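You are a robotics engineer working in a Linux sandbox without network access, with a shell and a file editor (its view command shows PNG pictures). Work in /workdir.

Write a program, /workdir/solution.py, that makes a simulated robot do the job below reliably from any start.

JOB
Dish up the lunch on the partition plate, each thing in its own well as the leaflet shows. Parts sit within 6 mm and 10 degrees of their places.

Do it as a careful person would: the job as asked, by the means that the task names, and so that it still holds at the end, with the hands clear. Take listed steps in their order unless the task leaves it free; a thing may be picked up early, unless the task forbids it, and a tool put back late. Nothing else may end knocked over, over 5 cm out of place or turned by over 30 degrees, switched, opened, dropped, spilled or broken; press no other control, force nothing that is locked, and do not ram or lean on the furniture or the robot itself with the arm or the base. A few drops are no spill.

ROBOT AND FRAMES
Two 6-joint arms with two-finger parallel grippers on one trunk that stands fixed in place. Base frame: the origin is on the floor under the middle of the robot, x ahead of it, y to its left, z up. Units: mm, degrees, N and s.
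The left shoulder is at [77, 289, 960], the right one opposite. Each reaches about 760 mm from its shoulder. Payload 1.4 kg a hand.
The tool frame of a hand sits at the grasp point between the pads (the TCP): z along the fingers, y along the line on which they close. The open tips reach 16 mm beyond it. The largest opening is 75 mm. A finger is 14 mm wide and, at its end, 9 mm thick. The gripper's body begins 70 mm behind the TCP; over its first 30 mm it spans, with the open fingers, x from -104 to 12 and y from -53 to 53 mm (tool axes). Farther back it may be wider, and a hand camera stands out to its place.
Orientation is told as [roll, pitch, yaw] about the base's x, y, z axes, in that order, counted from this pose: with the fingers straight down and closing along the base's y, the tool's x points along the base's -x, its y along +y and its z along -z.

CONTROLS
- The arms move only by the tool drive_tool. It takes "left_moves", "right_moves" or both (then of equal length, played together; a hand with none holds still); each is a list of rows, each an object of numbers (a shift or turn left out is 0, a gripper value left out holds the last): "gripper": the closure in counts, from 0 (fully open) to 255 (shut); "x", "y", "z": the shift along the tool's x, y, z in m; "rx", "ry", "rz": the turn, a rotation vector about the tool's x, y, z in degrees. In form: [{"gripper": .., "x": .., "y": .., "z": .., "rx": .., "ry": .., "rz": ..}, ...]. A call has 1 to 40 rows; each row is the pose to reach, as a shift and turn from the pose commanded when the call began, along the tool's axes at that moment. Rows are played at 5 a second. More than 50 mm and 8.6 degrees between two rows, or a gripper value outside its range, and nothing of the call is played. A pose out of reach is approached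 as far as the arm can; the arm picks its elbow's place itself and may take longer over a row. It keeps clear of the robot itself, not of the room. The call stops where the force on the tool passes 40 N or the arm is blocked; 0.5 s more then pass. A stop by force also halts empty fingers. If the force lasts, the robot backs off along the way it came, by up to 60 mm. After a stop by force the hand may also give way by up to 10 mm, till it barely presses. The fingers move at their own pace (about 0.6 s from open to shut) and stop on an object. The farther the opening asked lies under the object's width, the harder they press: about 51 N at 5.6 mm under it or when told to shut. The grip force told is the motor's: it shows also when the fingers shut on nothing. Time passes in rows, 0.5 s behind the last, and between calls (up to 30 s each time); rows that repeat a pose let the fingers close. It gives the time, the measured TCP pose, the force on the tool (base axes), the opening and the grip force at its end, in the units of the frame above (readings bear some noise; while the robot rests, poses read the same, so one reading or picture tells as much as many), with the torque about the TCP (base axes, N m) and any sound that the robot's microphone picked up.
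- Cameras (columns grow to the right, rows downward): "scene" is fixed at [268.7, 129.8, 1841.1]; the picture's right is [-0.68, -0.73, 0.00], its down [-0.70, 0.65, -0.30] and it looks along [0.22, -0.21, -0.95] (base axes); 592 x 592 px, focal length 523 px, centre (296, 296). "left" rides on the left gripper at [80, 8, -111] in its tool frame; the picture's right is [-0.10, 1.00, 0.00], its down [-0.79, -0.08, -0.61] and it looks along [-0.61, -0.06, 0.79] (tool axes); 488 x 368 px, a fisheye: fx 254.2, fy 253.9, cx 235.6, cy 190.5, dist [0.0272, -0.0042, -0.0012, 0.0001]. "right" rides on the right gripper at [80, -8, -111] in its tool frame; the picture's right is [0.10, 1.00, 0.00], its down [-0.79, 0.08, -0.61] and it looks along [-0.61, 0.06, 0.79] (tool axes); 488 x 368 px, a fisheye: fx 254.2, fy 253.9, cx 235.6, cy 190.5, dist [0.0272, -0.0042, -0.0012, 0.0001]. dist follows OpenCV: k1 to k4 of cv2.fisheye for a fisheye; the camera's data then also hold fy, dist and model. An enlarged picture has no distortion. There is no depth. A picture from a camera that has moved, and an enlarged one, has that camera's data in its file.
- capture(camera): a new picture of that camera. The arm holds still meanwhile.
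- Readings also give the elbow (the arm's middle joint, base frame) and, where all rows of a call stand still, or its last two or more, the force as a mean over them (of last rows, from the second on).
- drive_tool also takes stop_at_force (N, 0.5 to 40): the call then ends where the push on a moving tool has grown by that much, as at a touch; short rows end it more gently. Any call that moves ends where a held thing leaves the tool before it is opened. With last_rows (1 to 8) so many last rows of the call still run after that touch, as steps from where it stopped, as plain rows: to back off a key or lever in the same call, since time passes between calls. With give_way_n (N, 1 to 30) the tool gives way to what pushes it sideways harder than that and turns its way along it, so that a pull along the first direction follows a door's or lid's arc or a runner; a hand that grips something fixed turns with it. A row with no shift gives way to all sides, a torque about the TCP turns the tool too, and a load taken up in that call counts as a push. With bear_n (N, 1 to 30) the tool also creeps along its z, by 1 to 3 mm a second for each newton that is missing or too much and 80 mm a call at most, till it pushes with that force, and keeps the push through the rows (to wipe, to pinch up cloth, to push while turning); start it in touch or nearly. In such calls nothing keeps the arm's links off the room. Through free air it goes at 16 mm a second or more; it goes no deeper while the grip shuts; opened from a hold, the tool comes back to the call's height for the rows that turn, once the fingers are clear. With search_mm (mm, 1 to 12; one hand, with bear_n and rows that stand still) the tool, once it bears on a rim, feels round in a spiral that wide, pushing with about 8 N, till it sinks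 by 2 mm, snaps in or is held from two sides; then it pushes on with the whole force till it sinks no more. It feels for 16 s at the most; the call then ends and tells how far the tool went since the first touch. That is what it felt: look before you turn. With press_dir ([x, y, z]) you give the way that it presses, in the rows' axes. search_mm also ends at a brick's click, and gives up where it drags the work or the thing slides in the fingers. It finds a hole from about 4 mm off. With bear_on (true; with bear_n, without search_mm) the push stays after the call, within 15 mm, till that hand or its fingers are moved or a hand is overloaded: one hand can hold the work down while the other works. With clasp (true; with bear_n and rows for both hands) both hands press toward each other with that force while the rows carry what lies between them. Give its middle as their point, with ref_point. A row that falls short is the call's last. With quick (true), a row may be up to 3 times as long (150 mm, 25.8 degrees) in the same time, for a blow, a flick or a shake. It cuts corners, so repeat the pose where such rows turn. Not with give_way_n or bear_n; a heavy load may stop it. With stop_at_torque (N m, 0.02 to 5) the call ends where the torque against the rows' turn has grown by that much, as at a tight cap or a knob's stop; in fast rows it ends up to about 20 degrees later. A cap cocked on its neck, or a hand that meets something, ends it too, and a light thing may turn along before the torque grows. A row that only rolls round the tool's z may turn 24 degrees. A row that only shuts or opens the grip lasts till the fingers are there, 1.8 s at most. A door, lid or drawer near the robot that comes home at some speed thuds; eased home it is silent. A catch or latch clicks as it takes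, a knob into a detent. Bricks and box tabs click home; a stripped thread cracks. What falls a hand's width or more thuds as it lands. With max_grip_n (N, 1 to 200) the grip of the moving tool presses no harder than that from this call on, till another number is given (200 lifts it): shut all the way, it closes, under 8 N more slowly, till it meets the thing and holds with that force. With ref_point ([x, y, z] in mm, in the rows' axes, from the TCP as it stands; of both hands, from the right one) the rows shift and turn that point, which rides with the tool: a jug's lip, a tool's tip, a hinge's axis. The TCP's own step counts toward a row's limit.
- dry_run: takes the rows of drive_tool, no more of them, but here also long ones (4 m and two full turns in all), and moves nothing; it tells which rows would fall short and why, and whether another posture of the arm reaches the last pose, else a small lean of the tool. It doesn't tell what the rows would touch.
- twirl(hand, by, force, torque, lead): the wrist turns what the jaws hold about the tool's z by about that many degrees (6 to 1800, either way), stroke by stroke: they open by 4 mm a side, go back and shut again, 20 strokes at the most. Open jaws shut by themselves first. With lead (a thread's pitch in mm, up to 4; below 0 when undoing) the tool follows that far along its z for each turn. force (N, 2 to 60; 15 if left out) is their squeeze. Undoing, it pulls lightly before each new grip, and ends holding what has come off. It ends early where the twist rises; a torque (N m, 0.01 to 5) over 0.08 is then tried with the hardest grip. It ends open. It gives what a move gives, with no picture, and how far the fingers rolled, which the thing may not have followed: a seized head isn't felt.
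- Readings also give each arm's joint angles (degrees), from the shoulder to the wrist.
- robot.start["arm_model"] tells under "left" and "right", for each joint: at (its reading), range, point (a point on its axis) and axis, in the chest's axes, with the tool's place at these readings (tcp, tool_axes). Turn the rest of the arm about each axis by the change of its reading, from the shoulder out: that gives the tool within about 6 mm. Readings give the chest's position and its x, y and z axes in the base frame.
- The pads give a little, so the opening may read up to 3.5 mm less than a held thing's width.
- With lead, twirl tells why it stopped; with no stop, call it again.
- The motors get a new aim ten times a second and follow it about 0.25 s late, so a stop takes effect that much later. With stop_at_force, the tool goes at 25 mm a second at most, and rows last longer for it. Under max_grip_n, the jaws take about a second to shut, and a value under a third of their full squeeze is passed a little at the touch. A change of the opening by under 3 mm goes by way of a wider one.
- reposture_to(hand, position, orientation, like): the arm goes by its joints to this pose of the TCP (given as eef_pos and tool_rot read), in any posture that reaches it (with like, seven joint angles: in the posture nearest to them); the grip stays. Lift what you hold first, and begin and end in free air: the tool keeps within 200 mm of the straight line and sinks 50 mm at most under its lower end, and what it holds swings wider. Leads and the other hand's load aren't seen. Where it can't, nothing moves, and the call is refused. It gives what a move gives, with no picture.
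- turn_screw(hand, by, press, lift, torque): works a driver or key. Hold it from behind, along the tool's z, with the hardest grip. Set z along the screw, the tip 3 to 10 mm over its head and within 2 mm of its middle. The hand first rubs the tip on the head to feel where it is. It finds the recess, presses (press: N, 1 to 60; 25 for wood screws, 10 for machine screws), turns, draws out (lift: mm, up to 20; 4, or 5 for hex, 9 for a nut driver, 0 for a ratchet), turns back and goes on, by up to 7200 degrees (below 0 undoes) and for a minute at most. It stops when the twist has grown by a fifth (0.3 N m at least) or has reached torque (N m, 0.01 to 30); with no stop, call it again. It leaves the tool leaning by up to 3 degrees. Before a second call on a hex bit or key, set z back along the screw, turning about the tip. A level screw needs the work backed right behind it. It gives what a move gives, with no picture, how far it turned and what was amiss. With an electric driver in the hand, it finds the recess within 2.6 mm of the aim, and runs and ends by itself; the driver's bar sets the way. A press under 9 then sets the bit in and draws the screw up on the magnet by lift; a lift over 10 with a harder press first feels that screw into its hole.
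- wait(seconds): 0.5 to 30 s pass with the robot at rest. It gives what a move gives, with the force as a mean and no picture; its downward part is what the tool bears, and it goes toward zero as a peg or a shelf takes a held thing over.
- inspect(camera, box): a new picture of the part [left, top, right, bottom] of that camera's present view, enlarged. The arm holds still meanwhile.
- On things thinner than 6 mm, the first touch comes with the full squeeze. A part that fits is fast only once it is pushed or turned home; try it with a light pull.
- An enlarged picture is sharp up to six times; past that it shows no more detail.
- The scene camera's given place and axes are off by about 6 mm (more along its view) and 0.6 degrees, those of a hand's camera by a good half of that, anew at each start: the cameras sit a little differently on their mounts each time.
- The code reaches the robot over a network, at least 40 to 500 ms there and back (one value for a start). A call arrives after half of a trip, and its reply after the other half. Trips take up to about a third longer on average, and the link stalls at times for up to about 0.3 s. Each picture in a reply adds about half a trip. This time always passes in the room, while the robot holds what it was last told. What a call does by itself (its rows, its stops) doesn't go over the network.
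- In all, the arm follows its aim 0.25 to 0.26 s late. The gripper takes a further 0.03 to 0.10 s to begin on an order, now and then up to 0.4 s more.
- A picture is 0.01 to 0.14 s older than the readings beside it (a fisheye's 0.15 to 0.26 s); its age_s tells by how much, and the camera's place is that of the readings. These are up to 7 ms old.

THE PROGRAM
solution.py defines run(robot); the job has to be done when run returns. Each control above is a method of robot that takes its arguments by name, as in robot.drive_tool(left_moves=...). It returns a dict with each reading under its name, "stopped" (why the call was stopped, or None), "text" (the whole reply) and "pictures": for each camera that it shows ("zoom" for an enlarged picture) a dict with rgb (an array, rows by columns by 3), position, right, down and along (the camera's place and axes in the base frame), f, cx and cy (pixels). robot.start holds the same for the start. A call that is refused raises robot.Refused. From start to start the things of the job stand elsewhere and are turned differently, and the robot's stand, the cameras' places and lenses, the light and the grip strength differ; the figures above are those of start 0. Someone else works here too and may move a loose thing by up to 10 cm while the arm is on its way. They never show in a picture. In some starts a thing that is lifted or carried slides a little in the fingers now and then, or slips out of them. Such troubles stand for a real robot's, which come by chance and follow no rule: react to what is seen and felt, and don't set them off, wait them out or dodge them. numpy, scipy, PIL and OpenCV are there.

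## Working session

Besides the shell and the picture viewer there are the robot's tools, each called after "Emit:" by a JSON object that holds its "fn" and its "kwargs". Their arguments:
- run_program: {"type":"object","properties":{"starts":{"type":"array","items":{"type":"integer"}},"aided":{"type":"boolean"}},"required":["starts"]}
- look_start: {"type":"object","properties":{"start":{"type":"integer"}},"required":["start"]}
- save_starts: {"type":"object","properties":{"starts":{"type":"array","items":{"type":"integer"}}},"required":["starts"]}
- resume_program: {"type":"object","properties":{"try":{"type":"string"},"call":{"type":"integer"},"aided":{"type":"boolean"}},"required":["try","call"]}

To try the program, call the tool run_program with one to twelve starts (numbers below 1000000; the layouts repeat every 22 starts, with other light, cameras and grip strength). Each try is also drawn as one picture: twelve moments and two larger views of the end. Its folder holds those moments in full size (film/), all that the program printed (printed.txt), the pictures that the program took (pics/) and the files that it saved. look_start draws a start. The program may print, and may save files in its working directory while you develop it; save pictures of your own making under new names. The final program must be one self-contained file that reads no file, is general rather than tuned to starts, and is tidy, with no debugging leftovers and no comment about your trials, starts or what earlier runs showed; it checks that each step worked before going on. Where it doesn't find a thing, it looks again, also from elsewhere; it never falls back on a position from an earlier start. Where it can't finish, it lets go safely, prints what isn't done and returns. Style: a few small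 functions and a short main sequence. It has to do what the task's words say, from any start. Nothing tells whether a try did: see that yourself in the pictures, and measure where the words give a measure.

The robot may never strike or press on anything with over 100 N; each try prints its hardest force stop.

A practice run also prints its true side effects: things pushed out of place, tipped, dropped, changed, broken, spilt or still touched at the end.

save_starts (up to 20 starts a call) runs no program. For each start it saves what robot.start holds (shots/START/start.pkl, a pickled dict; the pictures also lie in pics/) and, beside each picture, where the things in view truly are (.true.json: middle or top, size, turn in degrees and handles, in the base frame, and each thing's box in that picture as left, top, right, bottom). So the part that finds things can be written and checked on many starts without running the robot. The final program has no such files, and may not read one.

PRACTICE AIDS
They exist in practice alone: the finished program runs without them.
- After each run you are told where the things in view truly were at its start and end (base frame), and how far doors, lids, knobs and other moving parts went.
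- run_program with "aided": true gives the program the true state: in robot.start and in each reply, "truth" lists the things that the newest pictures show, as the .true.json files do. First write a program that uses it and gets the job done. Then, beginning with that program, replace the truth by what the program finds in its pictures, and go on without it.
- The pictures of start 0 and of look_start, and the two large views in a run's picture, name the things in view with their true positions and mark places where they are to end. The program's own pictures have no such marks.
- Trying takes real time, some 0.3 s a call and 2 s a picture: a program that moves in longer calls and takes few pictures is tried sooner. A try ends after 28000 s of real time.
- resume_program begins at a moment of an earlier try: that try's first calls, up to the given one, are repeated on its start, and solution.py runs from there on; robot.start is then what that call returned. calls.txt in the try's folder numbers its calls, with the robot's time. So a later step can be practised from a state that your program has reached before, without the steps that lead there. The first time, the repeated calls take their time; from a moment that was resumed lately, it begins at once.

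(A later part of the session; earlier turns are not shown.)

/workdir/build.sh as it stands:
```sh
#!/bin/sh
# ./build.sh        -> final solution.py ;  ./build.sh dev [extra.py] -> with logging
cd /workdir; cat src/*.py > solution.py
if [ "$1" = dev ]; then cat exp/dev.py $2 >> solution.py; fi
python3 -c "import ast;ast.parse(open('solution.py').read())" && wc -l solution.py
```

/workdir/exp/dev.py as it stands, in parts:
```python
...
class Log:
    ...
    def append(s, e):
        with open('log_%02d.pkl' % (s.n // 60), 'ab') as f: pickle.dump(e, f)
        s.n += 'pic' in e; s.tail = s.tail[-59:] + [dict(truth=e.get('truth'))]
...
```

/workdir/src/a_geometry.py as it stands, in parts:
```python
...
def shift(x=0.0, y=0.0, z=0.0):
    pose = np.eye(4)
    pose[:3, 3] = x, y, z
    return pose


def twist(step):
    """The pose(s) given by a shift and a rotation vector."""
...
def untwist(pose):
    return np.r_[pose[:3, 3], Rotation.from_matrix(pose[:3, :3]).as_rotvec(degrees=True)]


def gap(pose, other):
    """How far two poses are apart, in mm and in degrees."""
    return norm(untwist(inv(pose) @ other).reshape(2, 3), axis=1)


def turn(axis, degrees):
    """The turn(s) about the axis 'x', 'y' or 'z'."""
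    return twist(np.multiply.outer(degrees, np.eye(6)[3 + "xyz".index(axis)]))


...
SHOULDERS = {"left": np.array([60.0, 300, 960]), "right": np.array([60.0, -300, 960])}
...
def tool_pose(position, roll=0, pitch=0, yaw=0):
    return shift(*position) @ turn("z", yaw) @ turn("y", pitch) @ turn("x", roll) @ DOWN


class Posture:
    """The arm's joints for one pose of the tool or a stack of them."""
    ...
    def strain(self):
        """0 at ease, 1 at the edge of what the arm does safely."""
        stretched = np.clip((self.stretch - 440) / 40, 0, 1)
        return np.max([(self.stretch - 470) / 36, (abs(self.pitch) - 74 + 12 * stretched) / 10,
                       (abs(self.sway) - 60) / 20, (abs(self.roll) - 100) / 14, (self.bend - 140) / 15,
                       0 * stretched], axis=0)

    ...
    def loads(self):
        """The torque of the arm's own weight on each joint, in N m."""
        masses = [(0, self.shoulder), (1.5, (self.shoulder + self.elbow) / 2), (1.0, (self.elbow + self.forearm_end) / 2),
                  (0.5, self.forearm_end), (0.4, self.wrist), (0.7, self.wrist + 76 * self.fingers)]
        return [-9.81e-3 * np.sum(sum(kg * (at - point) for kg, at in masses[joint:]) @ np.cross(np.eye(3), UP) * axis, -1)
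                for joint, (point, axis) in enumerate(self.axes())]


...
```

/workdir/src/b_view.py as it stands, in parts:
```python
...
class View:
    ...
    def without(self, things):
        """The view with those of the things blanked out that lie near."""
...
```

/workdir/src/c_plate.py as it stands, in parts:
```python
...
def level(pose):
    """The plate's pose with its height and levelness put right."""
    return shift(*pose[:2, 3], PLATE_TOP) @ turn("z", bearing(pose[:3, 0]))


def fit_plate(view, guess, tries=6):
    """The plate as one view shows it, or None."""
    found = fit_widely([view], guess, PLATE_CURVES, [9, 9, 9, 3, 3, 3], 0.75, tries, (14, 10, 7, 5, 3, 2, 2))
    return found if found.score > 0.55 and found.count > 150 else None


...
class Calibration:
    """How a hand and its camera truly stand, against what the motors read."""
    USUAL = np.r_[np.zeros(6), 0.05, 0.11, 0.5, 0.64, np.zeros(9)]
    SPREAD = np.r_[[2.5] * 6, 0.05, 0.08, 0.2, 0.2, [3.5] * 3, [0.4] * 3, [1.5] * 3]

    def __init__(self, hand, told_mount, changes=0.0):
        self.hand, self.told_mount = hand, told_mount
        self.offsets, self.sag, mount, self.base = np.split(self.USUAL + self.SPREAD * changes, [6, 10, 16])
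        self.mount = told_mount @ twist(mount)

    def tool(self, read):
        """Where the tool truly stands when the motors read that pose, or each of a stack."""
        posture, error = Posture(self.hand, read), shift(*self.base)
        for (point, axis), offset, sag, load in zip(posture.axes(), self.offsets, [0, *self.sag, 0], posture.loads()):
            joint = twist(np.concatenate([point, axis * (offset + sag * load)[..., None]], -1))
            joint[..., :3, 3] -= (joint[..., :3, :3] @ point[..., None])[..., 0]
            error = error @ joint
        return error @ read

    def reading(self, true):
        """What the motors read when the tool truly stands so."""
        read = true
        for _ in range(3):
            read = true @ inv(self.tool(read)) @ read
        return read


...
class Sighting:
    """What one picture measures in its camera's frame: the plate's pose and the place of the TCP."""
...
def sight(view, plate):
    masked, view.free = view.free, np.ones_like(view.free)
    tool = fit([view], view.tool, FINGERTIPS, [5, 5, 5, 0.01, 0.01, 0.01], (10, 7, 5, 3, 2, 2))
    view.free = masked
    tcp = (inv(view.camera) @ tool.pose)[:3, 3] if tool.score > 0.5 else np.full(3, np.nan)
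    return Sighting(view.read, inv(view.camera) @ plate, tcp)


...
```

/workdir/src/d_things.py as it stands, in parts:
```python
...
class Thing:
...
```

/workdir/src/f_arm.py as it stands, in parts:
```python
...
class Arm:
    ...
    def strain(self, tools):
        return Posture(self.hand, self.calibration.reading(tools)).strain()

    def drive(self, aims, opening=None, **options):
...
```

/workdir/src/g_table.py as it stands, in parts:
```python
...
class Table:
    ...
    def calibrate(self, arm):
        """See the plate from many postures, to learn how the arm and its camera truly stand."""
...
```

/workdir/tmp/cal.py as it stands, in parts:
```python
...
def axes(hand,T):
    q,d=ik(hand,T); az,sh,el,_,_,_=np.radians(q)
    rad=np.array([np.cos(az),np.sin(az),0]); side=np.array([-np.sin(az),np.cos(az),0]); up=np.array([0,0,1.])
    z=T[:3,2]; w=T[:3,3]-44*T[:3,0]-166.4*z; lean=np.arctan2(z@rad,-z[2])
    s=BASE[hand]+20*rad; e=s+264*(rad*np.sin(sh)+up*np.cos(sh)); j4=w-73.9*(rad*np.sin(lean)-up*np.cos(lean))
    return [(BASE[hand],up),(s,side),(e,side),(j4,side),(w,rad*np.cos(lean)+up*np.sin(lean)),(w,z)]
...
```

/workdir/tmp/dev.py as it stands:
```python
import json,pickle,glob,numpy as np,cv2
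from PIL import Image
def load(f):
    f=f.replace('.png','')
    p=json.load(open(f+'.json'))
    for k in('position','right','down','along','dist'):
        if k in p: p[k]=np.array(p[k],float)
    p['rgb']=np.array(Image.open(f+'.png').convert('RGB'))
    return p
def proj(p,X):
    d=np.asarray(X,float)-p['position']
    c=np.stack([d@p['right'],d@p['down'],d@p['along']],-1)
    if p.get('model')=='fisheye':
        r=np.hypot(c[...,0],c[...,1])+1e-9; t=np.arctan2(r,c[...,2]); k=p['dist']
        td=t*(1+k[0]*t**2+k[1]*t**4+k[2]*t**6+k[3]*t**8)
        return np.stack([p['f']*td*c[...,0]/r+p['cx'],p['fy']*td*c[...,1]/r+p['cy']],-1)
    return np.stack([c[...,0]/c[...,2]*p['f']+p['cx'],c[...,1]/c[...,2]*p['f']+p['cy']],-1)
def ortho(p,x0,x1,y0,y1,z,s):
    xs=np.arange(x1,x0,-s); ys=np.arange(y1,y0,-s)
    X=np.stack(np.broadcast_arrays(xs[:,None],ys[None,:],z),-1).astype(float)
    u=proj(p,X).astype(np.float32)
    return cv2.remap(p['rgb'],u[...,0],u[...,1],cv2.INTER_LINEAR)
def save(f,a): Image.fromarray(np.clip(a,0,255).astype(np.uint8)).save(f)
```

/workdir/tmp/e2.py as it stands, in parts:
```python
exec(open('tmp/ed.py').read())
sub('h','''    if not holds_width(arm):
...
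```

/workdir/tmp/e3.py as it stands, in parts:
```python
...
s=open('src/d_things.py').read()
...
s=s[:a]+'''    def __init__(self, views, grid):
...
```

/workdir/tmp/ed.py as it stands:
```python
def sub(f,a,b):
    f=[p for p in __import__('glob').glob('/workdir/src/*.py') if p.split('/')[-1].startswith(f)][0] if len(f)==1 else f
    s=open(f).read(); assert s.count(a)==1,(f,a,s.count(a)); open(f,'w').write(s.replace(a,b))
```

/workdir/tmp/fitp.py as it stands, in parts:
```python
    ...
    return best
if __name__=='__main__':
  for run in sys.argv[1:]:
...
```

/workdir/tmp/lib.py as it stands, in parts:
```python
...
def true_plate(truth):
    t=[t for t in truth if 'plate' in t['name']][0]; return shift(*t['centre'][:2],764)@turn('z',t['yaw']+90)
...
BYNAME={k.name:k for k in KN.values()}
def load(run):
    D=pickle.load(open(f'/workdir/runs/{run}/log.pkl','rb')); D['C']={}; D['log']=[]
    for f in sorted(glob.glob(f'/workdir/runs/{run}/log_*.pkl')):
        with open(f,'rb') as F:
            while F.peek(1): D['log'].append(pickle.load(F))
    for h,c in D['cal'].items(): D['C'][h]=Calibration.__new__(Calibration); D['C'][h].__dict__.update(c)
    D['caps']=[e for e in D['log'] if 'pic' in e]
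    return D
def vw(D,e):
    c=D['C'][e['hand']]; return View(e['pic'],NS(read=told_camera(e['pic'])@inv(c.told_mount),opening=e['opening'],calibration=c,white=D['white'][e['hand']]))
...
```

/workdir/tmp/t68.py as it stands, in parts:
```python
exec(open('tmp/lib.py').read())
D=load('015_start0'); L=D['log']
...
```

```bash
cd /workdir; export OMP_NUM_THREADS=1; cat > tmp/t70.py <<'EOF'
exec(open('tmp/lib.py').read())
for run in sys.argv[1:]:
    D=load(run); L=D['log']; t0=true_plate(D['caps'][0]['truth']); S={h:[] for h in SHOULDERS}
    plate=[e for e in D['log'] if e['call']>=78][0]['plate']; k=0
    for e,n in zip(L,L[1:]):
        if 'r' in e: last=e; continue
        if 'pic' in n or not any('plate' in t['name'] for t in e['truth']) or e['holds']: continue
        if gap(true_plate(e['truth']),t0)[0]>1.5: break
        if len(S[e['hand']])>=45: continue
        v=vw(D,e); f=fit_plate(v.without([Thing(BYNAME[n],None,pose=p) for n,p,_ in e['things']]),plate,6)
        if f and f.count>200: s=sight(v,f.pose); S[e['hand']].append(dict(read=s.read,plate=s.plate,tcp=s.tcp,call=e['call'],q=np.array(last['r'][e['hand']+'_joint angles'])))
    st=D['start']; home={h:tool_pose(st[h+'_eef_pos'],*st[h+'_tool_rot']) for h in S}
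    pickle.dump((S,t0,{h:D['C'][h].told_mount for h in S},home),open(f'tmp/sight_{run}.pkl','wb')); print(run,[len(s) for s in S.values()])
EOF
(python3 tmp/t70.py 015_start0 015_start4 015_start6 & python3 tmp/t70.py 015_start7 015_start9 015_start11; wait)
cat > tmp/t71.py <<'EOF'
exec(open('tmp/lib.py').read())
Calibration.SPREAD[:6]=5; Calibration.SPREAD[16:]=40
for f in sorted(glob.glob('tmp/sight_*.pkl')):
  S,tp,M,home=pickle.load(open(f,'rb'))
  U={h:[NS(**s) for s in S[h] if not ('start0' in f and h=='right' and (s['q'][3]<50 or s['call'] in(57,104,199)))] for h in S}
  def errs(x,h,p):
      c=Calibration(h,M[h],x); T=c.tool(np.array([s.read for s in U[h]]))
      return c,np.array([untwist(inv(t)@p@inv(c.mount@s.plate)) for s,t in zip(U[h],T)])
  def F(x):
      p=tp@twist([x[0],x[1],0,0,0,x[2]]); out=[x[:3]/.3,x[3:]]
      for h,y in zip(S,np.split(x[3:],2)):
          c,E=errs(y,h,p); E=E/np.repeat([.8,.22],3); out+=[(E/(1+(E**2).sum(1,keepdims=True)/25)**.4).ravel(),np.nan_to_num([inv(c.mount)[:3,3]-s.tcp for s in U[h]]).ravel()]
      return np.concatenate(out)
  x=least_squares(F,np.zeros(41),ftol=1e-4).x; p=tp@twist([x[0],x[1],0,0,0,x[2]])
  for h,y in zip(S,np.split(x[3:],2)):
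      c,E=errs(y,h,p); R=np.array([s.read for s in U[h]]); d=c.tool(R)[:,:3,3]-R[:,:3,3]
      print(f[10:-4],h[0],len(E),'off',c.offsets.round(1),'base',c.base.round(1),'home err',(c.tool(home[h])-home[h])[:3,3].round(1),'mean err',d.mean(0).round(1),'rms %.1f %.2f'%(np.median(norm(E[:,:3],axis=1)),np.median(norm(E[:,3:],axis=1))))
EOF
python3 tmp/t71.py
```

```text
015_start7 [23, 15]
015_start9 [19, 19]
015_start11 [19, 15]
015_start0 [45, 45]
015_start4 [45, 38]
015_start6 [45, 40]
015_start0 l 45 off [-0.6 -0.7 -0.5  2.   0.7  3.2] base [11.8  0.2 -2. ] home err [4.1 6.2 0.9] mean err [ 3.5  2.4 -1.9] rms 1.1 0.27
015_start0 r 32 off [-0.7 -1.2 -0.5 10.5  2.3 -1.3] base [ 41.5  -1.9 -12.5] home err [ 9.8 29.9 -1.8] mean err [ -1.3  -8.5 -13.1] rms 1.9 0.22
015_start11 l 19 off [-0.3 -0.2 -0.3  0.4  1.1  0.8] base [ 3.9 -2.   0.6] home err [ 2.7  1.3 -0.1] mean err [ 2.1  0.6 -0.1] rms 0.9 0.29
015_start11 r 15 off [-0.  -1.1  0.1 -0.7 -0.3 -0.4] base [0.8 1.2 1.1] home err [ 1.1 -0.   0.2] mean err [ 0.8 -0.3 -0.3] rms 1.1 0.32
015_start4 l 45 off [ 0.9 -0.8  0.3  2.1 -2.5  2.7] base [11.  -0.5 -1.7] home err [0.7 3.9 1.6] mean err [ 0.8  0.4 -0.3] rms 1.2 0.28
015_start4 r 38 off [-0.6 -0.9 -0.4  0.2  2.3  4.3] base [ 0.5 -4.9 -2. ] home err [ 1.7  2.2 -0.3] mean err [-1.2 -0.7 -0.7] rms 1.5 0.34
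015_start6 l 45 off [-0.1 -0.3  0.4 -0.5  0.3  4.2] base [ 2.  -2.1  2.5] home err [2.3 1.5 0. ] mean err [1.5 1.3 0.2] rms 0.8 0.28
015_start6 r 40 off [-0.3 -0.7 -0.6  0.9  0.5  5.4] base [ 3.6 -3.1 -2. ] home err [1.  0.4 1.1] mean err [ 0.4 -1.   0.4] rms 0.9 0.21
015_start7 l 23 off [-0.5 -0.5 -0.1 -0.9  1.8 -0.3] base [ 1.  -1.4  1.8] home err [ 3.2  0.2 -0.6] mean err [1.8 0.4 0.2] rms 1.1 0.33
015_start7 r 15 off [ 0.3 -0.5 -0.1 -2.6 -2.   0.9] base [-8.9  2.   2.6] home err [ 1.1  3.3 -0.9] mean err [-0.6  3.7 -0.9] rms 1.4 0.38
015_start9 l 19 off [-0.4 -0.2 -0.2 -3.9  2.8 -0.7] base [-16.6  -3.2   5.7] home err [ -1.4 -10.3   0.5] mean err [-3.  -6.7  1.7] rms 1.2 0.26
015_start9 r 19 off [-0.3 -1.   0.1 -0.5  1.8  3.1] base [ 0.6 -6.6 -1.5] home err [ 0.3 -0.3 -0.4] mean err [-1.1 -1.8 -0.9] rms 0.7 0.19
```

```bash
cd /workdir; export OMP_NUM_THREADS=1; cat > tmp/t72.py <<'EOF'
exec(open('tmp/lib.py').read())
DATA=[]
for f in sorted(glob.glob('tmp/sight_*.pkl')):
  S,tp,M,home=pickle.load(open(f,'rb'))
  for h in S:
    U=[NS(**s) for s in S[h] if not ('start0' in f and h=='right' and (s['q'][3]<50 or s['call'] in(57,104,199)))]
    R=np.array([s.read for s in U]); P=Posture(h,R)
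    DATA.append(NS(name=f[14:-4]+h[0],h=h,tp=tp,M=M[h],R=R,seen=np.array([s.plate for s in U]),tcp=np.array([s.tcp for s in U]),axes=P.axes(),loads=P.loads(),q=np.array([s.q for s in U]),home=home[h]))
def rot(point,axis,ang):
    j=twist(np.concatenate([point,axis*ang[...,None]],-1)); j[...,:3,3]-=(j[...,:3,:3]@point[...,None])[...,0]; return j
def model(d,x,kind):
    off,sag,mount,base,trot,tsh,wr=np.split(x,[6,10,16,19,22,25])
    sag=[0,*(np.array([.05,.11,.5,.64])+sag),0]; tcp=d.R[:,:3,3]; E=shift(*base); one=np.ones(len(tcp))
    for j,((p,a),o,s,l) in enumerate(zip(d.axes,off,sag,d.loads)): E=E@rot(p,a,o+s*l)
    for j in range(3): E=E@rot(tcp,d.axes[3+j][1],wr[j]*one)
    return E@d.R@twist(np.r_[tsh,trot]),d.M@twist(mount)
def errs(d,x,kind):
    T,m=model(d,x[:-3],kind); p=d.tp@twist([x[-3],x[-2],0,0,0,x[-1]]); E=inv(T)@p@inv(m@d.seen)
    return np.c_[E[:,:3,3],Rotation.from_matrix(E[:,:3,:3]).as_rotvec(degrees=True)],np.nan_to_num(inv(m)[:3,3]-d.tcp),T
z=1e-4
def prior(off,base,trot,tsh,wr): return np.r_[off,.05,.08,.2,.2,[3.5]*3,[.4]*3,[base]*3,[trot]*3,[tsh]*3,[wr]*3,.3,.3,.3]
K={'A joints+base':prior([5]*6,40,z,z,z),'B wrist@tcp':prior([.7]*6,1.5,z,z,5),'D toolrot':prior([.7]*6,1.5,5,z,z),'E both':prior([.7]*6,1.5,5,z,5),'F B+tsh':prior([.7]*6,1.5,z,2,5),'G B nobase':prior([.7]*6,z,z,z,5)}
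if __name__=='__main__':
 for k,sp in K.items():
  row=[]; X=[]
  for d in DATA:
    def F(u):
        E,t,_=errs(d,u*sp,k); E=E/np.repeat([.8,.22],3); return np.r_[u,(E/(1+(E**2).sum(1,keepdims=True)/25)**.4).ravel(),t.ravel()]
    r=least_squares(F,np.zeros(len(sp)),ftol=1e-4); row.append(2*r.cost); X.append(r.x*sp)
  print('%-14s'%k,np.round(row).astype(int),round(sum(row)))
  if k[0] in sys.argv[1]:
    for d,x in zip(DATA,X): print('     ',d.name,'off',x[:6].round(1),'sag',x[6:10].round(2),'base',x[16:19].round(1),'trot',x[19:22].round(1),'tsh',x[22:25].round(1),'wr',x[25:28].round(1))
EOF
python3 tmp/t72.py BE
```

```text
A joints+base  [181 255  95  65 233 266 221 126 157  97 114  76] 1887
B wrist@tcp    [246 881 103  68 305 306 239 174 160 116 199 102] 2898
      start0l off [-0.1 -0.2 -0.4  1.8  0.8  2.8] sag [-0.01 -0.05 -0.17  0.01] base [ 7.5 -3.6  0.2] trot [-0.  0. -0.] tsh [0. 0. 0.] wr [-0.  -0.1 -0. ]
      start0r off [-1.8  0.2  0.4  5.8  1.4 -0.2] sag [ 0.02  0.1   0.1  -0.01] base [21.6  6.7  2.8] trot [0. 0. 0.] tsh [-0. -0.  0.] wr [ 1.9  0.8 -1.2]
      start11l off [-0.1 -0.1 -0.3  0.3  0.6  1. ] sag [-0.03 -0.03 -0.14  0.03] base [ 3.  -1.8  0.5] trot [-0.  0.  0.] tsh [0. 0. 0.] wr [ 0.1  0.6 -0.4]
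      start11r off [-0.1 -0.7 -0.2 -0.4 -0.2 -0.1] sag [0.01 0.01 0.06 0.03] base [0.7 0.9 0.6] trot [-0. -0.  0.] tsh [ 0. -0. -0.] wr [-0.2 -0.1 -0.5]
      start4l off [ 1.1 -0.5  0.2  1.7 -2.1  1.9] sag [-0.02 -0.05 -0.03 -0.06] base [ 8.4 -2.8 -0.1] trot [-0.  0. -0.] tsh [-0.  0.  0.] wr [ 0.1 -0.5  0.2]
      start4r off [-0.8 -0.2 -0.4  0.3  2.1  2.9] sag [-0.02 -0.07  0.11  0.01] base [-0.6 -1.8  0.1] trot [-0. -0.  0.] tsh [-0.  0. -0.] wr [-0.5  0.1  1.2]
      start6l off [-0.2 -0.2  0.4 -0.3  0.7  2.4] sag [-0.02 -0.12 -0.05 -0.03] base [ 2.1 -2.   2.3] trot [ 0. -0.  0.] tsh [-0.  0. -0.] wr [-0.2 -0.5  2.1]
      start6r off [-0.6 -0.4 -0.4  0.7  0.5  3.8] sag [-0.01 -0.05  0.08 -0.07] base [ 1.4 -0.5 -0.5] trot [-0. -0.  0.] tsh [-0.  0. -0.] wr [-0.1  0.   1.5]
      start7l off [-0.2 -0.2 -0.4 -0.4  1.1 -0.2] sag [-0.03  0.   -0.06 -0.02] base [ 1.1 -0.9  1.1] trot [-0. -0. -0.] tsh [ 0. -0. -0.] wr [-0.3  0.7  0.2]
      start7r off [ 0.7 -0.4 -0.3 -1.6 -0.9  0.3] sag [ 0.01 -0.07  0.    0.03] base [-3.2 -1.1  0.4] trot [-0. -0.  0.] tsh [ 0.  0. -0.] wr [-0.7 -1.1  0.3]
      start9l off [-1.4 -0.5 -0.2 -2.7  2.2 -0.9] sag [ 0.   -0.11 -0.05  0.04] base [-6.9  2.6  1.6] trot [ 0. -0. -0.] tsh [ 0. -0. -0.] wr [-0.6  0.6  0.6]
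      start9r off [-0.7 -0.5  0.  -0.4  1.7  1.7] sag [-0.01 -0.04 -0.06  0.03] base [-0.8 -2.9  0. ] trot [ 0. -0.  0.] tsh [-0.  0. -0.] wr [-0.4  0.1  1.5]
D toolrot      [245 918 106  67 308 310 243 174 165 130 209 105] 2980
E both         [245 880 103  67 304 305 238 174 159 114 199 102] 2889
      start0l off [-0.1 -0.2 -0.4  1.8  0.8  2.8] sag [-0.01 -0.05 -0.16  0.01] base [ 7.5 -3.6  0.2] trot [-0.3 -0.1 -0. ] tsh [0. 0. 0.] wr [-0.  -0.1 -0. ]
      start0r off [-1.8  0.2  0.4  5.8  1.4 -0.2] sag [ 0.02  0.11  0.11 -0.01] base [21.6  6.7  2.7] trot [ 0.3  0.2 -0.6] tsh [-0. -0. -0.] wr [ 1.9  0.8 -0.6]
      start11l off [-0.1 -0.1 -0.3  0.3  0.6  1. ] sag [-0.03 -0.03 -0.14  0.03] base [ 3.  -1.8  0.5] trot [-0.1 -0.  -0.2] tsh [0. 0. 0.] wr [ 0.1  0.6 -0.2]
      start11r off [-0.1 -0.7 -0.2 -0.4 -0.2 -0.1] sag [0.01 0.01 0.06 0.03] base [0.7 0.9 0.6] trot [-0.4 -0.2 -0.2] tsh [ 0. -0. -0.] wr [-0.2 -0.1 -0.2]
      start4l off [ 1.1 -0.5  0.2  1.7 -2.1  1.9] sag [-0.02 -0.05 -0.03 -0.06] base [ 8.4 -2.8 -0.2] trot [-0.4  0.2  0.1] tsh [-0.  0.  0.] wr [ 0.1 -0.5  0.1]
      start4r off [-0.9 -0.2 -0.4  0.3  2.1  2.9] sag [-0.02 -0.06  0.11  0.01] base [-0.6 -1.7  0.1] trot [-0.  -0.3  0.6] tsh [-0.  0. -0.] wr [-0.5  0.1  0.6]
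      start6l off [-0.2 -0.2  0.4 -0.3  0.7  2.4] sag [-0.02 -0.12 -0.05 -0.02] base [ 2.1 -2.   2.3] trot [-0.  -0.3  1.1] tsh [-0.  0. -0.] wr [-0.2 -0.5  1.1]
      start6r off [-0.6 -0.4 -0.4  0.7  0.5  3.8] sag [-0.01 -0.05  0.08 -0.06] base [ 1.4 -0.5 -0.5] trot [-0.  -0.3  0.8] tsh [-0.  0. -0.] wr [-0.1 -0.   0.8]
      start7l off [-0.2 -0.2 -0.4 -0.4  1.1 -0.2] sag [-0.03  0.   -0.06 -0.02] base [ 1.1 -0.9  1.1] trot [-0.3 -0.3  0.1] tsh [ 0. -0. -0.] wr [-0.3  0.7  0.1]
      start7r off [ 0.7 -0.4 -0.3 -1.6 -0.9  0.3] sag [ 0.01 -0.07  0.    0.03] base [-3.2 -1.1  0.4] trot [-0.4 -0.3  0.2] tsh [ 0.  0. -0.] wr [-0.7 -1.2  0.2]
      start9l off [-1.4 -0.4 -0.2 -2.7  2.2 -0.9] sag [ 0.   -0.11 -0.05  0.04] base [-6.9  2.6  1.6] trot [ 0.1 -0.2  0.3] tsh [-0. -0. -0.] wr [-0.5  0.6  0.3]
      start9r off [-0.7 -0.5  0.  -0.4  1.7  1.7] sag [-0.01 -0.04 -0.06  0.03] base [-0.8 -2.9  0. ] trot [ 0.2 -0.2  0.7] tsh [-0.  0. -0.] wr [-0.4  0.1  0.7]
F B+tsh        [224 879  99  67 292 281 218 134 160 115 195  93] 2756
G B nobase     [ 417 1052  138   71  510  311  275  178  166  130  263  117] 3628
```

```bash
cd /workdir; export OMP_NUM_THREADS=1; cat > tmp/t73.py <<'EOF'
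__name__='x'; exec(open('tmp/t72.py').read())
def jointerr(P,off,sag,first=0):
    E=np.eye(4); sag=[0,*(np.array([.05,.11,.5,.64])+sag),0]
    for (p,a),o,s,l in zip(P.axes(),off,sag,P.loads()): E=E@rot(p,a,o+s*l)
    return E
def model(d,x,kind):
    off,sag,mount,base,trot,tsh,wr=np.split(x,[6,10,16,19,22,25])
    if kind[0]=='A': T=shift(*base)@jointerr(Posture(d.h,d.R),off,sag)@d.R
    if kind[0]=='P': R=shift(*base)@d.R; T=jointerr(Posture(d.h,R),off,sag)@R
    if kind[0]=='Q': # posture of the true pose
        T=d.R
        for _ in range(3): T=jointerr(Posture(d.h,T),off,sag)@shift(*base)@d.R
    return T@twist(np.r_[tsh,trot]),d.M@twist(mount)
K={'A':prior([1,1,1,5,5,5],40,z,z,z),'P':prior([1,1,1,5,5,5],40,z,z,z),'Pt':prior([1,1,1,5,5,5],40,z,2,z)}
OUT={}
for k,sp in K.items():
  row=[]; X=[]
  for d in DATA:
    def F(u):
        E,t,_=errs(d,u*sp,k); E=E/np.repeat([.8,.22],3); return np.r_[u,(E/(1+(E**2).sum(1,keepdims=True)/25)**.4).ravel(),t.ravel()]
    r=least_squares(F,np.zeros(len(sp)),ftol=1e-4); row.append(2*r.cost); X.append(r.x*sp)
  print('%-14s'%k,np.round(row).astype(int),round(sum(row))); OUT[k]=X
  for d,x in zip(DATA,X): print('     ',d.name,'off',x[:6].round(1),'sag',x[6:10].round(2),'base',x[16:19].round(1),'tsh',x[22:25].round(1))
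  best=[]
  for az in range(-40,41,10):
   for r in range(250,551,50):
    for zz in (780,860,960,1060):
     for pitch in (0,-20,-45):
      es=[]
      for d,x in zip(DATA,X):
        s=-np.sign(SHOULDERS[d.h][1]); R=(shift(*SHOULDERS[d.h]*[1,1,0])@turn('z',s*az)@tool_pose((r,0,zz),0,pitch,0))[None]
        es.append((model(NS(h=d.h,R=R,M=d.M),x[:-3],k)[0]-R)[0,:3,3])
      es=np.array(es); best.append((norm(es.std(0)),az,r,zz,pitch,es.mean(0).round(1),es.std(0).round(1)))
  for b in sorted(best,key=lambda b:b[0])[:3]: print('  ref',b)
EOF
python3 tmp/t73.py
```

```text
A              [182 257  95  66 235 267 221 127 157  98 114  77] 1896
      start0l off [-0.5 -0.7 -0.5  2.   0.7  3.2] sag [ 0.   -0.03 -0.15  0.01] base [11.4 -0.3 -1.7] tsh [0. 0. 0.]
      start0r off [-0.6 -1.1 -0.4 10.4  2.3 -1.3] sag [0.01 0.03 0.24 0.02] base [ 41.6  -2.3 -11.8] tsh [ 0.  0. -0.]
      start11l off [-0.3 -0.2 -0.3  0.4  1.1  0.8] sag [-0.03 -0.02 -0.12  0.02] base [ 3.8 -2.1  0.7] tsh [0. 0. 0.]
      start11r off [-0.  -0.9  0.  -0.8 -0.3 -0.4] sag [0.02 0.03 0.04 0.03] base [0.7 1.2 1.4] tsh [ 0.  0. -0.]
      start4l off [ 0.9 -0.7  0.3  2.1 -2.5  2.7] sag [-0.01 -0.08 -0.02 -0.06] base [11.2  0.  -1.6] tsh [-0.  0.  0.]
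      start4r off [-0.6 -0.8 -0.4  0.1  2.3  4.3] sag [ 0.02 -0.05 -0.02  0.  ] base [ 0.8 -5.3 -1.6] tsh [-0.  0. -0.]
      start6l off [-0.1 -0.3  0.4 -0.5  0.3  4.2] sag [-0.02 -0.08 -0.02 -0.02] base [ 2.  -2.1  2.5] tsh [-0. -0. -0.]
      start6r off [-0.3 -0.6 -0.5  0.9  0.5  5.4] sag [-0.   -0.06  0.   -0.07] base [ 3.7 -3.2 -1.9] tsh [-0.  0. -0.]
      start7l off [-0.4 -0.4 -0.1 -0.9  1.8 -0.3] sag [-0.02  0.04 -0.05 -0.02] base [ 0.9 -1.6  2. ] tsh [ 0. -0.  0.]
      start7r off [ 0.3 -0.5 -0.1 -2.7 -2.   0.9] sag [ 0.02 -0.01  0.02  0.02] base [-9.2  2.2  2.8] tsh [ 0.  0. -0.]
      start9l off [-0.4 -0.1 -0.1 -3.9  2.8 -0.7] sag [-0.   -0.02 -0.06  0.04] base [-16.9  -3.5   5.7] tsh [ 0. -0. -0.]
      start9r off [-0.3 -0.9  0.  -0.5  1.8  3.1] sag [ 0.   -0.04 -0.08  0.03] base [ 0.6 -6.8 -1.3] tsh [-0. -0.  0.]
  ref (np.float64(1.8867548572475608), 0, 350, 960, 0, array([0.9, 0.4, 0.3]), array([1.5, 0.8, 0.8]))
  ref (np.float64(1.8957050254452177), 0, 400, 960, 0, array([ 1.1,  0.2, -0.1]), array([1.5, 0.7, 0.9]))
  ref (np.float64(1.9449211223494949), 0, 350, 1060, 0, array([1.4, 0.4, 0.5]), array([1.6, 0.8, 0.8]))
P              [185 315  95  66 239 269 221 127 157  99 118  77] 1968
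      start0l off [-0.3 -0.7 -0.5  2.   0.7  3.3] sag [ 0.   -0.03 -0.16  0.01] base [10.4 -1.8 -1.9] tsh [0. 0. 0.]
      start0r off [-1.  -1.7 -0.9 11.8  2.2 -1.3] sag [ 0.02 -0.01  0.33  0.03] base [ 41.4   1.6 -18.6] tsh [ 0.  0. -0.]
      start11l off [-0.3 -0.2 -0.3  0.4  1.1  0.8] sag [-0.03 -0.02 -0.12  0.03] base [ 3.7 -2.2  0.7] tsh [0. 0. 0.]
      start11r off [-0.1 -1.   0.  -0.8 -0.3 -0.4] sag [0.02 0.03 0.05 0.03] base [0.3 1.5 1.3] tsh [ 0.  0. -0.]
      start4l off [ 0.9 -0.8  0.3  2.1 -2.5  2.6] sag [-0.01 -0.09  0.01 -0.06] base [11.3 -0.1 -2.1] tsh [-0.  0. -0.]
      start4r off [-0.8 -0.8 -0.4  0.1  2.3  4.3] sag [ 0.01 -0.04 -0.02  0.  ] base [-0.4 -3.9 -1.4] tsh [ 0.  0. -0.]
      start6l off [-0.  -0.3  0.4 -0.5  0.3  4.2] sag [-0.02 -0.07 -0.03 -0.02] base [ 1.6 -2.5  2.6] tsh [-0. -0.  0.]
      start6r off [-0.3 -0.6 -0.5  0.9  0.5  5.4] sag [-0.   -0.06  0.   -0.07] base [ 3.5 -3.  -1.9] tsh [-0.  0. -0.]
      start7l off [-0.4 -0.4 -0.1 -0.9  1.8 -0.3] sag [-0.02  0.04 -0.05 -0.02] base [ 0.8 -1.7  1.9] tsh [ 0. -0.  0.]
      start7r off [ 0.3 -0.5 -0.1 -2.6 -2.   0.8] sag [ 0.02 -0.01  0.02  0.02] base [-9.3  2.6  2.9] tsh [ 0.  0. -0.]
      start9l off [-0.4 -0.3 -0.  -3.9  2.9 -0.7] sag [ 0.   -0.03 -0.08  0.05] base [-16.7  -4.    5.7] tsh [ 0. -0. -0.]
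      start9r off [-0.3 -0.8  0.1 -0.5  1.8  3.1] sag [-0.   -0.04 -0.08  0.03] base [ 0.6 -6.8 -1.2] tsh [-0. -0.  0.]
  ref (np.float64(2.004436172867353), 0, 350, 780, 0, array([0.7, 0.4, 0.6]), array([1.7, 0.8, 0.7]))
  ref (np.float64(2.024993879922547), 0, 350, 860, 0, array([0.4, 0.4, 0.4]), array([1.7, 0.8, 0.8]))
  ref (np.float64(2.0390476077861197), 0, 300, 860, 0, array([0.5, 0.6, 0.7]), array([1.6, 1. , 0.6]))
Pt             [180 297  92  65 233 267 213 125 156  97 113  77] 1915
      start0l off [-0.4 -0.6 -0.5  1.9  0.7  2.8] sag [-0.   -0.03 -0.14  0.01] base [10.4 -1.8 -1.5] tsh [ 0.5  0.8 -0.1]
      start0r off [-1.1 -2.  -0.8 12.1  2.2 -1.8] sag [ 0.03 -0.04  0.09  0.02] base [ 42.1   1.8 -24.3] tsh [ 0.   0.9 -4.3]
      start11l off [-0.3 -0.2 -0.2  0.2  1.1  0.4] sag [-0.03 -0.02 -0.1   0.02] base [ 3.9 -2.3  1.9] tsh [0.5 1.  0.6]
      start11r off [-0.1 -0.9 -0.  -0.7 -0.3 -0.5] sag [0.02 0.02 0.02 0.02] base [0.3 1.5 0.6] tsh [ 0.4  0.2 -0.5]
      start4l off [ 0.9 -0.9  0.2  2.2 -2.6  2.3] sag [-0.01 -0.08  0.02 -0.05] base [11.1 -0.4 -2.6] tsh [-0.7  0.8 -0.1]
      start4r off [-0.8 -0.8 -0.3  0.1  2.3  4. ] sag [ 0.02 -0.05 -0.05  0.  ] base [-0.4 -4.  -1.6] tsh [-0.1  0.6 -0.2]
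      start6l off [ 0.1 -0.3  0.4 -0.6  0.3  4.6] sag [-0.02 -0.07 -0.02 -0.02] base [ 1.3 -2.6  2.8] tsh [-0.9 -0.7  0.1]
      start6r off [-0.4 -0.7 -0.5  0.9  0.5  5.2] sag [-0.   -0.06 -0.   -0.06] base [ 3.3 -3.  -2. ] tsh [-0.5  0.2  0.1]
      start7l off [-0.4 -0.4 -0.1 -0.9  1.8 -0.2] sag [-0.02  0.04 -0.04 -0.03] base [ 1.  -1.6  2.5] tsh [ 0.5 -0.2  0.5]
      start7r off [ 0.3 -0.4 -0.1 -2.6 -2.   0.7] sag [ 0.02 -0.02  0.    0.02] base [-9.2  2.3  3. ] tsh [0.7 0.4 0.1]
      start9l off [-0.3 -0.3 -0.  -3.8  2.9 -0.3] sag [ 0.   -0.05 -0.14  0.05] base [-16.7  -3.7   4.5] tsh [ 0.  -1.1 -0.7]
      start9r off [-0.3 -0.9  0.1 -0.5  1.8  3.1] sag [ 0.   -0.04 -0.07  0.03] base [ 0.6 -6.8 -1.1] tsh [-0.2  0.   0.1]
  ref (np.float64(1.8970330960603168), 0, 350, 860, 0, array([0.4, 0.4, 0.4]), array([1.5, 0.8, 0.8]))
  ref (np.float64(1.909676116842473), 0, 300, 860, 0, array([0.6, 0.6, 0.7]), array([1.5, 1. , 0.7]))
  ref (np.float64(1.9150574690398945), 0, 350, 780, 0, array([0.8, 0.4, 0.6]), array([1.6, 0.8, 0.7]))
```

```bash
cd /workdir; export OMP_NUM_THREADS=1; cat > tmp/e3.py <<'EOF'
exec(open('tmp/ed.py').read())
sub('c','''    """How a hand and its camera truly stand, against what the motors read."""
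    USUAL = np.r_[np.zeros(6), 0.05, 0.11, 0.5, 0.64, np.zeros(9)]
    SPREAD = np.r_[[2.5] * 6, 0.05, 0.08, 0.2, 0.2, [3.5] * 3, [0.4] * 3, [1.5] * 3]
''','''    """How a hand and its camera truly stand, against what the motors read.

    The joints are off and sag, but in the middle of the arm's range the TCP is nearly where it is read.
    """
    USUAL = np.r_[np.zeros(6), 0.05, 0.09, 0.48, 0.65, np.zeros(9)]
    SPREAD = np.r_[[0.8] * 3, [4] * 3, 0.03, 0.06, 0.12, 0.08, [3.5] * 3, [0.4] * 3, [1.5] * 3]
''')
sub('c','''        self.mount = told_mount @ twist(mount)
''','''        self.mount, middle = told_mount @ twist(mount), tool_pose(SHOULDERS[hand] + [375, 0, 0])
        self.base = 2 * self.base + (middle - self.tool(middle))[:3, 3]
''')
EOF
python3 tmp/e3.py
cat > tmp/t74.py <<'EOF'
exec(open('tmp/lib.py').read())
for f in sorted(glob.glob('tmp/sight_*.pkl')):
    S,tp,M,home=pickle.load(open(f,'rb')); arms=[]
    for h in S: arms.append(NS(hand=h,calibration=Calibration(h,M[h]),sightings=[Sighting(s['read'],s['plate'],s['tcp']) for s in S[h] if s['call']<78]))
    s=arms[0].sightings[0]; c=arms[0].calibration; p=level(c.tool(s.read)@c.mount@s.plate); t0=time.time()
    p=calibrate(arms[:1],p); p=calibrate(arms,p)
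    print(f[10:-4],'est-true',(untwist(p)-untwist(tp))[[0,1,5]].round(1),'%.1fs'%(time.time()-t0))
    for a in arms:
        c=a.calibration; E=np.array([untwist(inv(c.tool(s['read']))@p@inv(c.mount@s['plate'])) for s in S[a.hand]]); e=norm(E[:,:3],axis=1)
        print('   ',a.hand,len(a.sightings),c.offsets.round(1),c.base.round(1),'err med %.1f 90%% %.1f'%(np.median(e),np.percentile(e,90)))
        for s,x in zip(S[a.hand],e):
            if x>5 or 'start0' in f and a.hand=='right' and s['q'][3]<57:
                T=p@inv(c.mount@s['plate']); P,Q,R=Posture(a.hand,T),Posture(a.hand,c.tool(s['read'])),Posture(a.hand,s['read'])
                print('        ',s['call'],'err %.0f'%x,'stretch read %.0f model %.0f seen %.0f | pitch read %.0f model %.0f seen %.0f'%(R.stretch,Q.stretch,P.stretch,R.pitch,Q.pitch,P.pitch))
EOF
python3 tmp/t74.py
```

```text
015_start0 est-true [0.  1.1 0.7] 10.8s
    left 13 [ 0.1 -0.3 -0.5  1.7  0.9  3. ] [ 6.9 -4.6  0.4] err med 1.2 90% 1.9
    right 16 [ 0.1 -0.7 -1.1 11.3  2.3 -1.4] [ 43.4  -7.2 -14.7] err med 3.2 90% 18.6
         28 err 2 stretch read 482 model 504 seen 504 | pitch read 72 model 89 seen 88
         30 err 8 stretch read 503 model 529 seen 519 | pitch read 69 model 91 seen 91
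         34 err 10 stretch read 502 model 530 seen 518 | pitch read 68 model 90 seen 90
         36 err 10 stretch read 497 model 527 seen 517 | pitch read 69 model 94 seen 94
         55 err 16 stretch read 504 model 534 seen 518 | pitch read 65 model 85 seen 85
         57 err 21 stretch read 472 model 502 seen 505 | pitch read 69 model 87 seen 86
         83 err 5 stretch read 458 model 496 seen 494 | pitch read 33 model 53 seen 52
         101 err 17 stretch read 504 model 536 seen 518 | pitch read 66 model 86 seen 86
         104 err 22 stretch read 466 model 498 seen 501 | pitch read 68 model 85 seen 84
         144 err 18 stretch read 505 model 536 seen 516 | pitch read 65 model 85 seen 85
         192 err 24 stretch read 504 model 541 seen 517 | pitch read 43 model 64 seen 64
         194 err 19 stretch read 503 model 538 seen 518 | pitch read 35 model 57 seen 57
         197 err 18 stretch read 506 model 536 seen 517 | pitch read 65 model 85 seen 85
         199 err 20 stretch read 482 model 511 seen 512 | pitch read 71 model 92 seen 91
         271 err 3 stretch read 480 model 514 seen 511 | pitch read 71 model 95 seen 92
         279 err 16 stretch read 504 model 535 seen 518 | pitch read 64 model 85 seen 85
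         281 err 12 stretch read 477 model 507 seen 507 | pitch read 70 model 90 seen 88
015_start11 est-true [-1.1  0.2  0.1] 6.4s
    left 14 [-0.3 -0.3 -0.4  0.6  1.1  0.7] [ 2.5 -1.7  0.7] err med 1.0 90% 1.4
    right 13 [ 0.  -0.8  0.1 -0.6 -0.3 -0.4] [-0.2  0.9  0.6] err med 1.1 90% 1.9
015_start4 est-true [-0.6 -0.   0. ] 9.3s
    left 15 [ 0.9 -0.6 -0.   2.  -2.3  2.5] [ 9.8 -1.  -0.4] err med 1.1 90% 2.5
    right 13 [-0.7 -0.5 -0.2 -0.5  1.9  4.2] [-1.1 -4.4  2. ] err med 1.7 90% 4.2
         155 err 6 stretch read 496 model 495 seen 496 | pitch read 44 model 44 seen 44
015_start6 est-true [-1.6 -1.   0.1] 10.4s
    left 14 [ 0.  -0.2  0.1 -0.5  0.4  4.3] [-0.4 -4.   3.5] err med 0.8 90% 2.2
    right 13 [-0.2 -0.5 -0.6  0.8  0.4  5.3] [ 2.3 -4.6 -1.4] err med 0.9 90% 1.9
015_start7 est-true [-1.5  0.1  0.2] 6.9s
    left 13 [-0.4 -0.5  0.1 -0.8  1.9 -0.3] [-1.3 -2.1  2.3] err med 1.1 90% 1.8
    right 14 [ 0.5 -0.4 -0.  -2.7 -2.   0.9] [-9.6  1.3  2.9] err med 1.3 90% 2.4
015_start9 est-true [-0.2 -0.1 -0.1] 12.6s
    left 15 [-0.6 -0.3 -0.2 -3.8  2.8 -0.8] [-15.5  -2.    4.9] err med 1.2 90% 2.1
    right 13 [-0.5 -0.9  0.  -0.6  1.8  3.1] [-0.1 -5.6 -0.1] err med 0.8 90% 1.1
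```

```bash
cd /workdir; export OMP_NUM_THREADS=1; cat > tmp/e4.py <<'EOF'
exec(open('tmp/ed.py').read())
sub('c','''        self.offsets, self.sag, mount, self.base = np.split(self.USUAL + self.SPREAD * changes, [6, 10, 16])
        self.mount, middle = told_mount @ twist(mount), tool_pose(SHOULDERS[hand] + [375, 0, 0])
        self.base = 2 * self.base + (middle - self.tool(middle))[:3, 3]
''','''        self.offsets, self.sag, mount, base = np.split(self.USUAL + self.SPREAD * changes, [6, 10, 16])
        self.mount, self.base = told_mount @ twist(mount), np.zeros(3)
        middle = tool_pose(SHOULDERS[hand] + [375, 0, 0])
        self.base = base + (middle - self.tool(middle))[:3, 3]
''')
sub('f','''        return Posture(self.hand, self.calibration.reading(tools)).strain()
''','''        return np.maximum(Posture(self.hand, tools).strain(), Posture(self.hand, self.calibration.reading(tools)).strain())
''')
EOF
python3 tmp/e4.py; cat tmp/t23.py | head -40
```

```text
# planner feasibility on true layouts
exec(open('tmp/lib.py').read())
import os
from types import SimpleNamespace as NS
KN={'dal':DAL,'rasam':RASAM,'greens':GREENS,'curd':CURD,'tumbler':TUMBLER,'rice':RICE,'spice':SPICE,'cashew':CASHEW,'vadai':VADAI,'cake':CAKE,'ball':BALL,'spoon':SPOON}
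def angles(T): return Rotation.from_matrix((T @ DOWN)[:3, :3]).as_euler('xyz', degrees=True).round().astype(int)
def world(s):
    st=pickle.load(open(f'shots/{s}/start.pkl','rb')); T=Table(NS(start=st)); TR={}
    for c in ['scene','left','right']:
        for t in json.load(open(f'shots/{s}/pics/000_{c}.true.json'))['things']: TR[(t['name'],tuple(t['centre']))]=t
    TR=list(TR.values()); T.plate=true_plate(TR); px,py=T.plate[:2,3]
    if s in(1,9): px,py=390,(70 if s==1 else -30)
    mat=np.array([px+20,py]); T.furniture=[slab(740),Box(shift(px+60,py+450+140),(190,120),20,798),Box(shift(px+235,py-220,740)@turn('y',15)@shift(60,0,-30),(40,200),20,360)]
    for t in TR:
        if 'plate' in t['name']: continue
        k=KN[NAMES[t['name'][:5]]]; x=[x for x in T.things if x.kind is k and x.pose is None][0]; c=np.array(t['centre'])
        if t['tilt']>60: R=turn('z',t['yaw']+(90 if abs(wrap(t['yaw']+90))<90 else -90) if s else -43+43)@turn('y',86)
        elif t['tilt']:
            d=(c[:2]-mat)/[175,430]; R=turn('z',(0 if d[0]>0 else 180) if abs(d[0])>abs(d[1]) else (90 if d[1]>0 else -90))@turn('y',t['tilt'])
        else: R=turn('z',t['yaw']+90)
        x.pose=shift(*c)@R@shift(z=-k.height/2)
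    return T
if __name__=='__main__':
  for s in map(int,sys.argv[1:]):
    T=world(s); out=[]; t0=time.time()
    todo=[(x,True) for x in T.things if is_lying(x.kind,x.pose)]+[(x,False) for x in T.things[:int(os.environ.get('N',15))]]
    for x,early in todo:
        o=x.kind.name[:5]
        for leg in range(4):
            try: arm,tool,place=plan(T,x,early)
            except Mishap as m: o+=' FAIL'; break
            hold=inv(x.pose)@tool; B=T.boxes(but=x); c0=effort(arm,tool[None],x.kind.opening,B)[0]
            (t2,),(c,)=grip_costs(T,arm,x,T.plate@place,(squared(hold) if x.kind is SPOON else hold)[None])
            if c0+c>7 or place is not x.well or leg or x.kind is TUMBLER: o+=f" {arm.hand[0]}{angles(tool)}{c0:.0f}>{angles(t2)}{c:.0f}"+(f" y{bearing(place[:3,2]):.0f}" if slant(place)>45 else '')
            x.pose=T.plate@place
            if place is x.well or early: break
        if not early: x.pose=T.plate@x.well; x.placed=True
        if len(o)>5: out.append(o)
    print(s,'%.0fs'%(time.time()-t0),'\n    '.join(out))
```

```bash
cd /workdir; ./build.sh dev; python3 -c "
import solution"
```

```text
1560 solution.py
```

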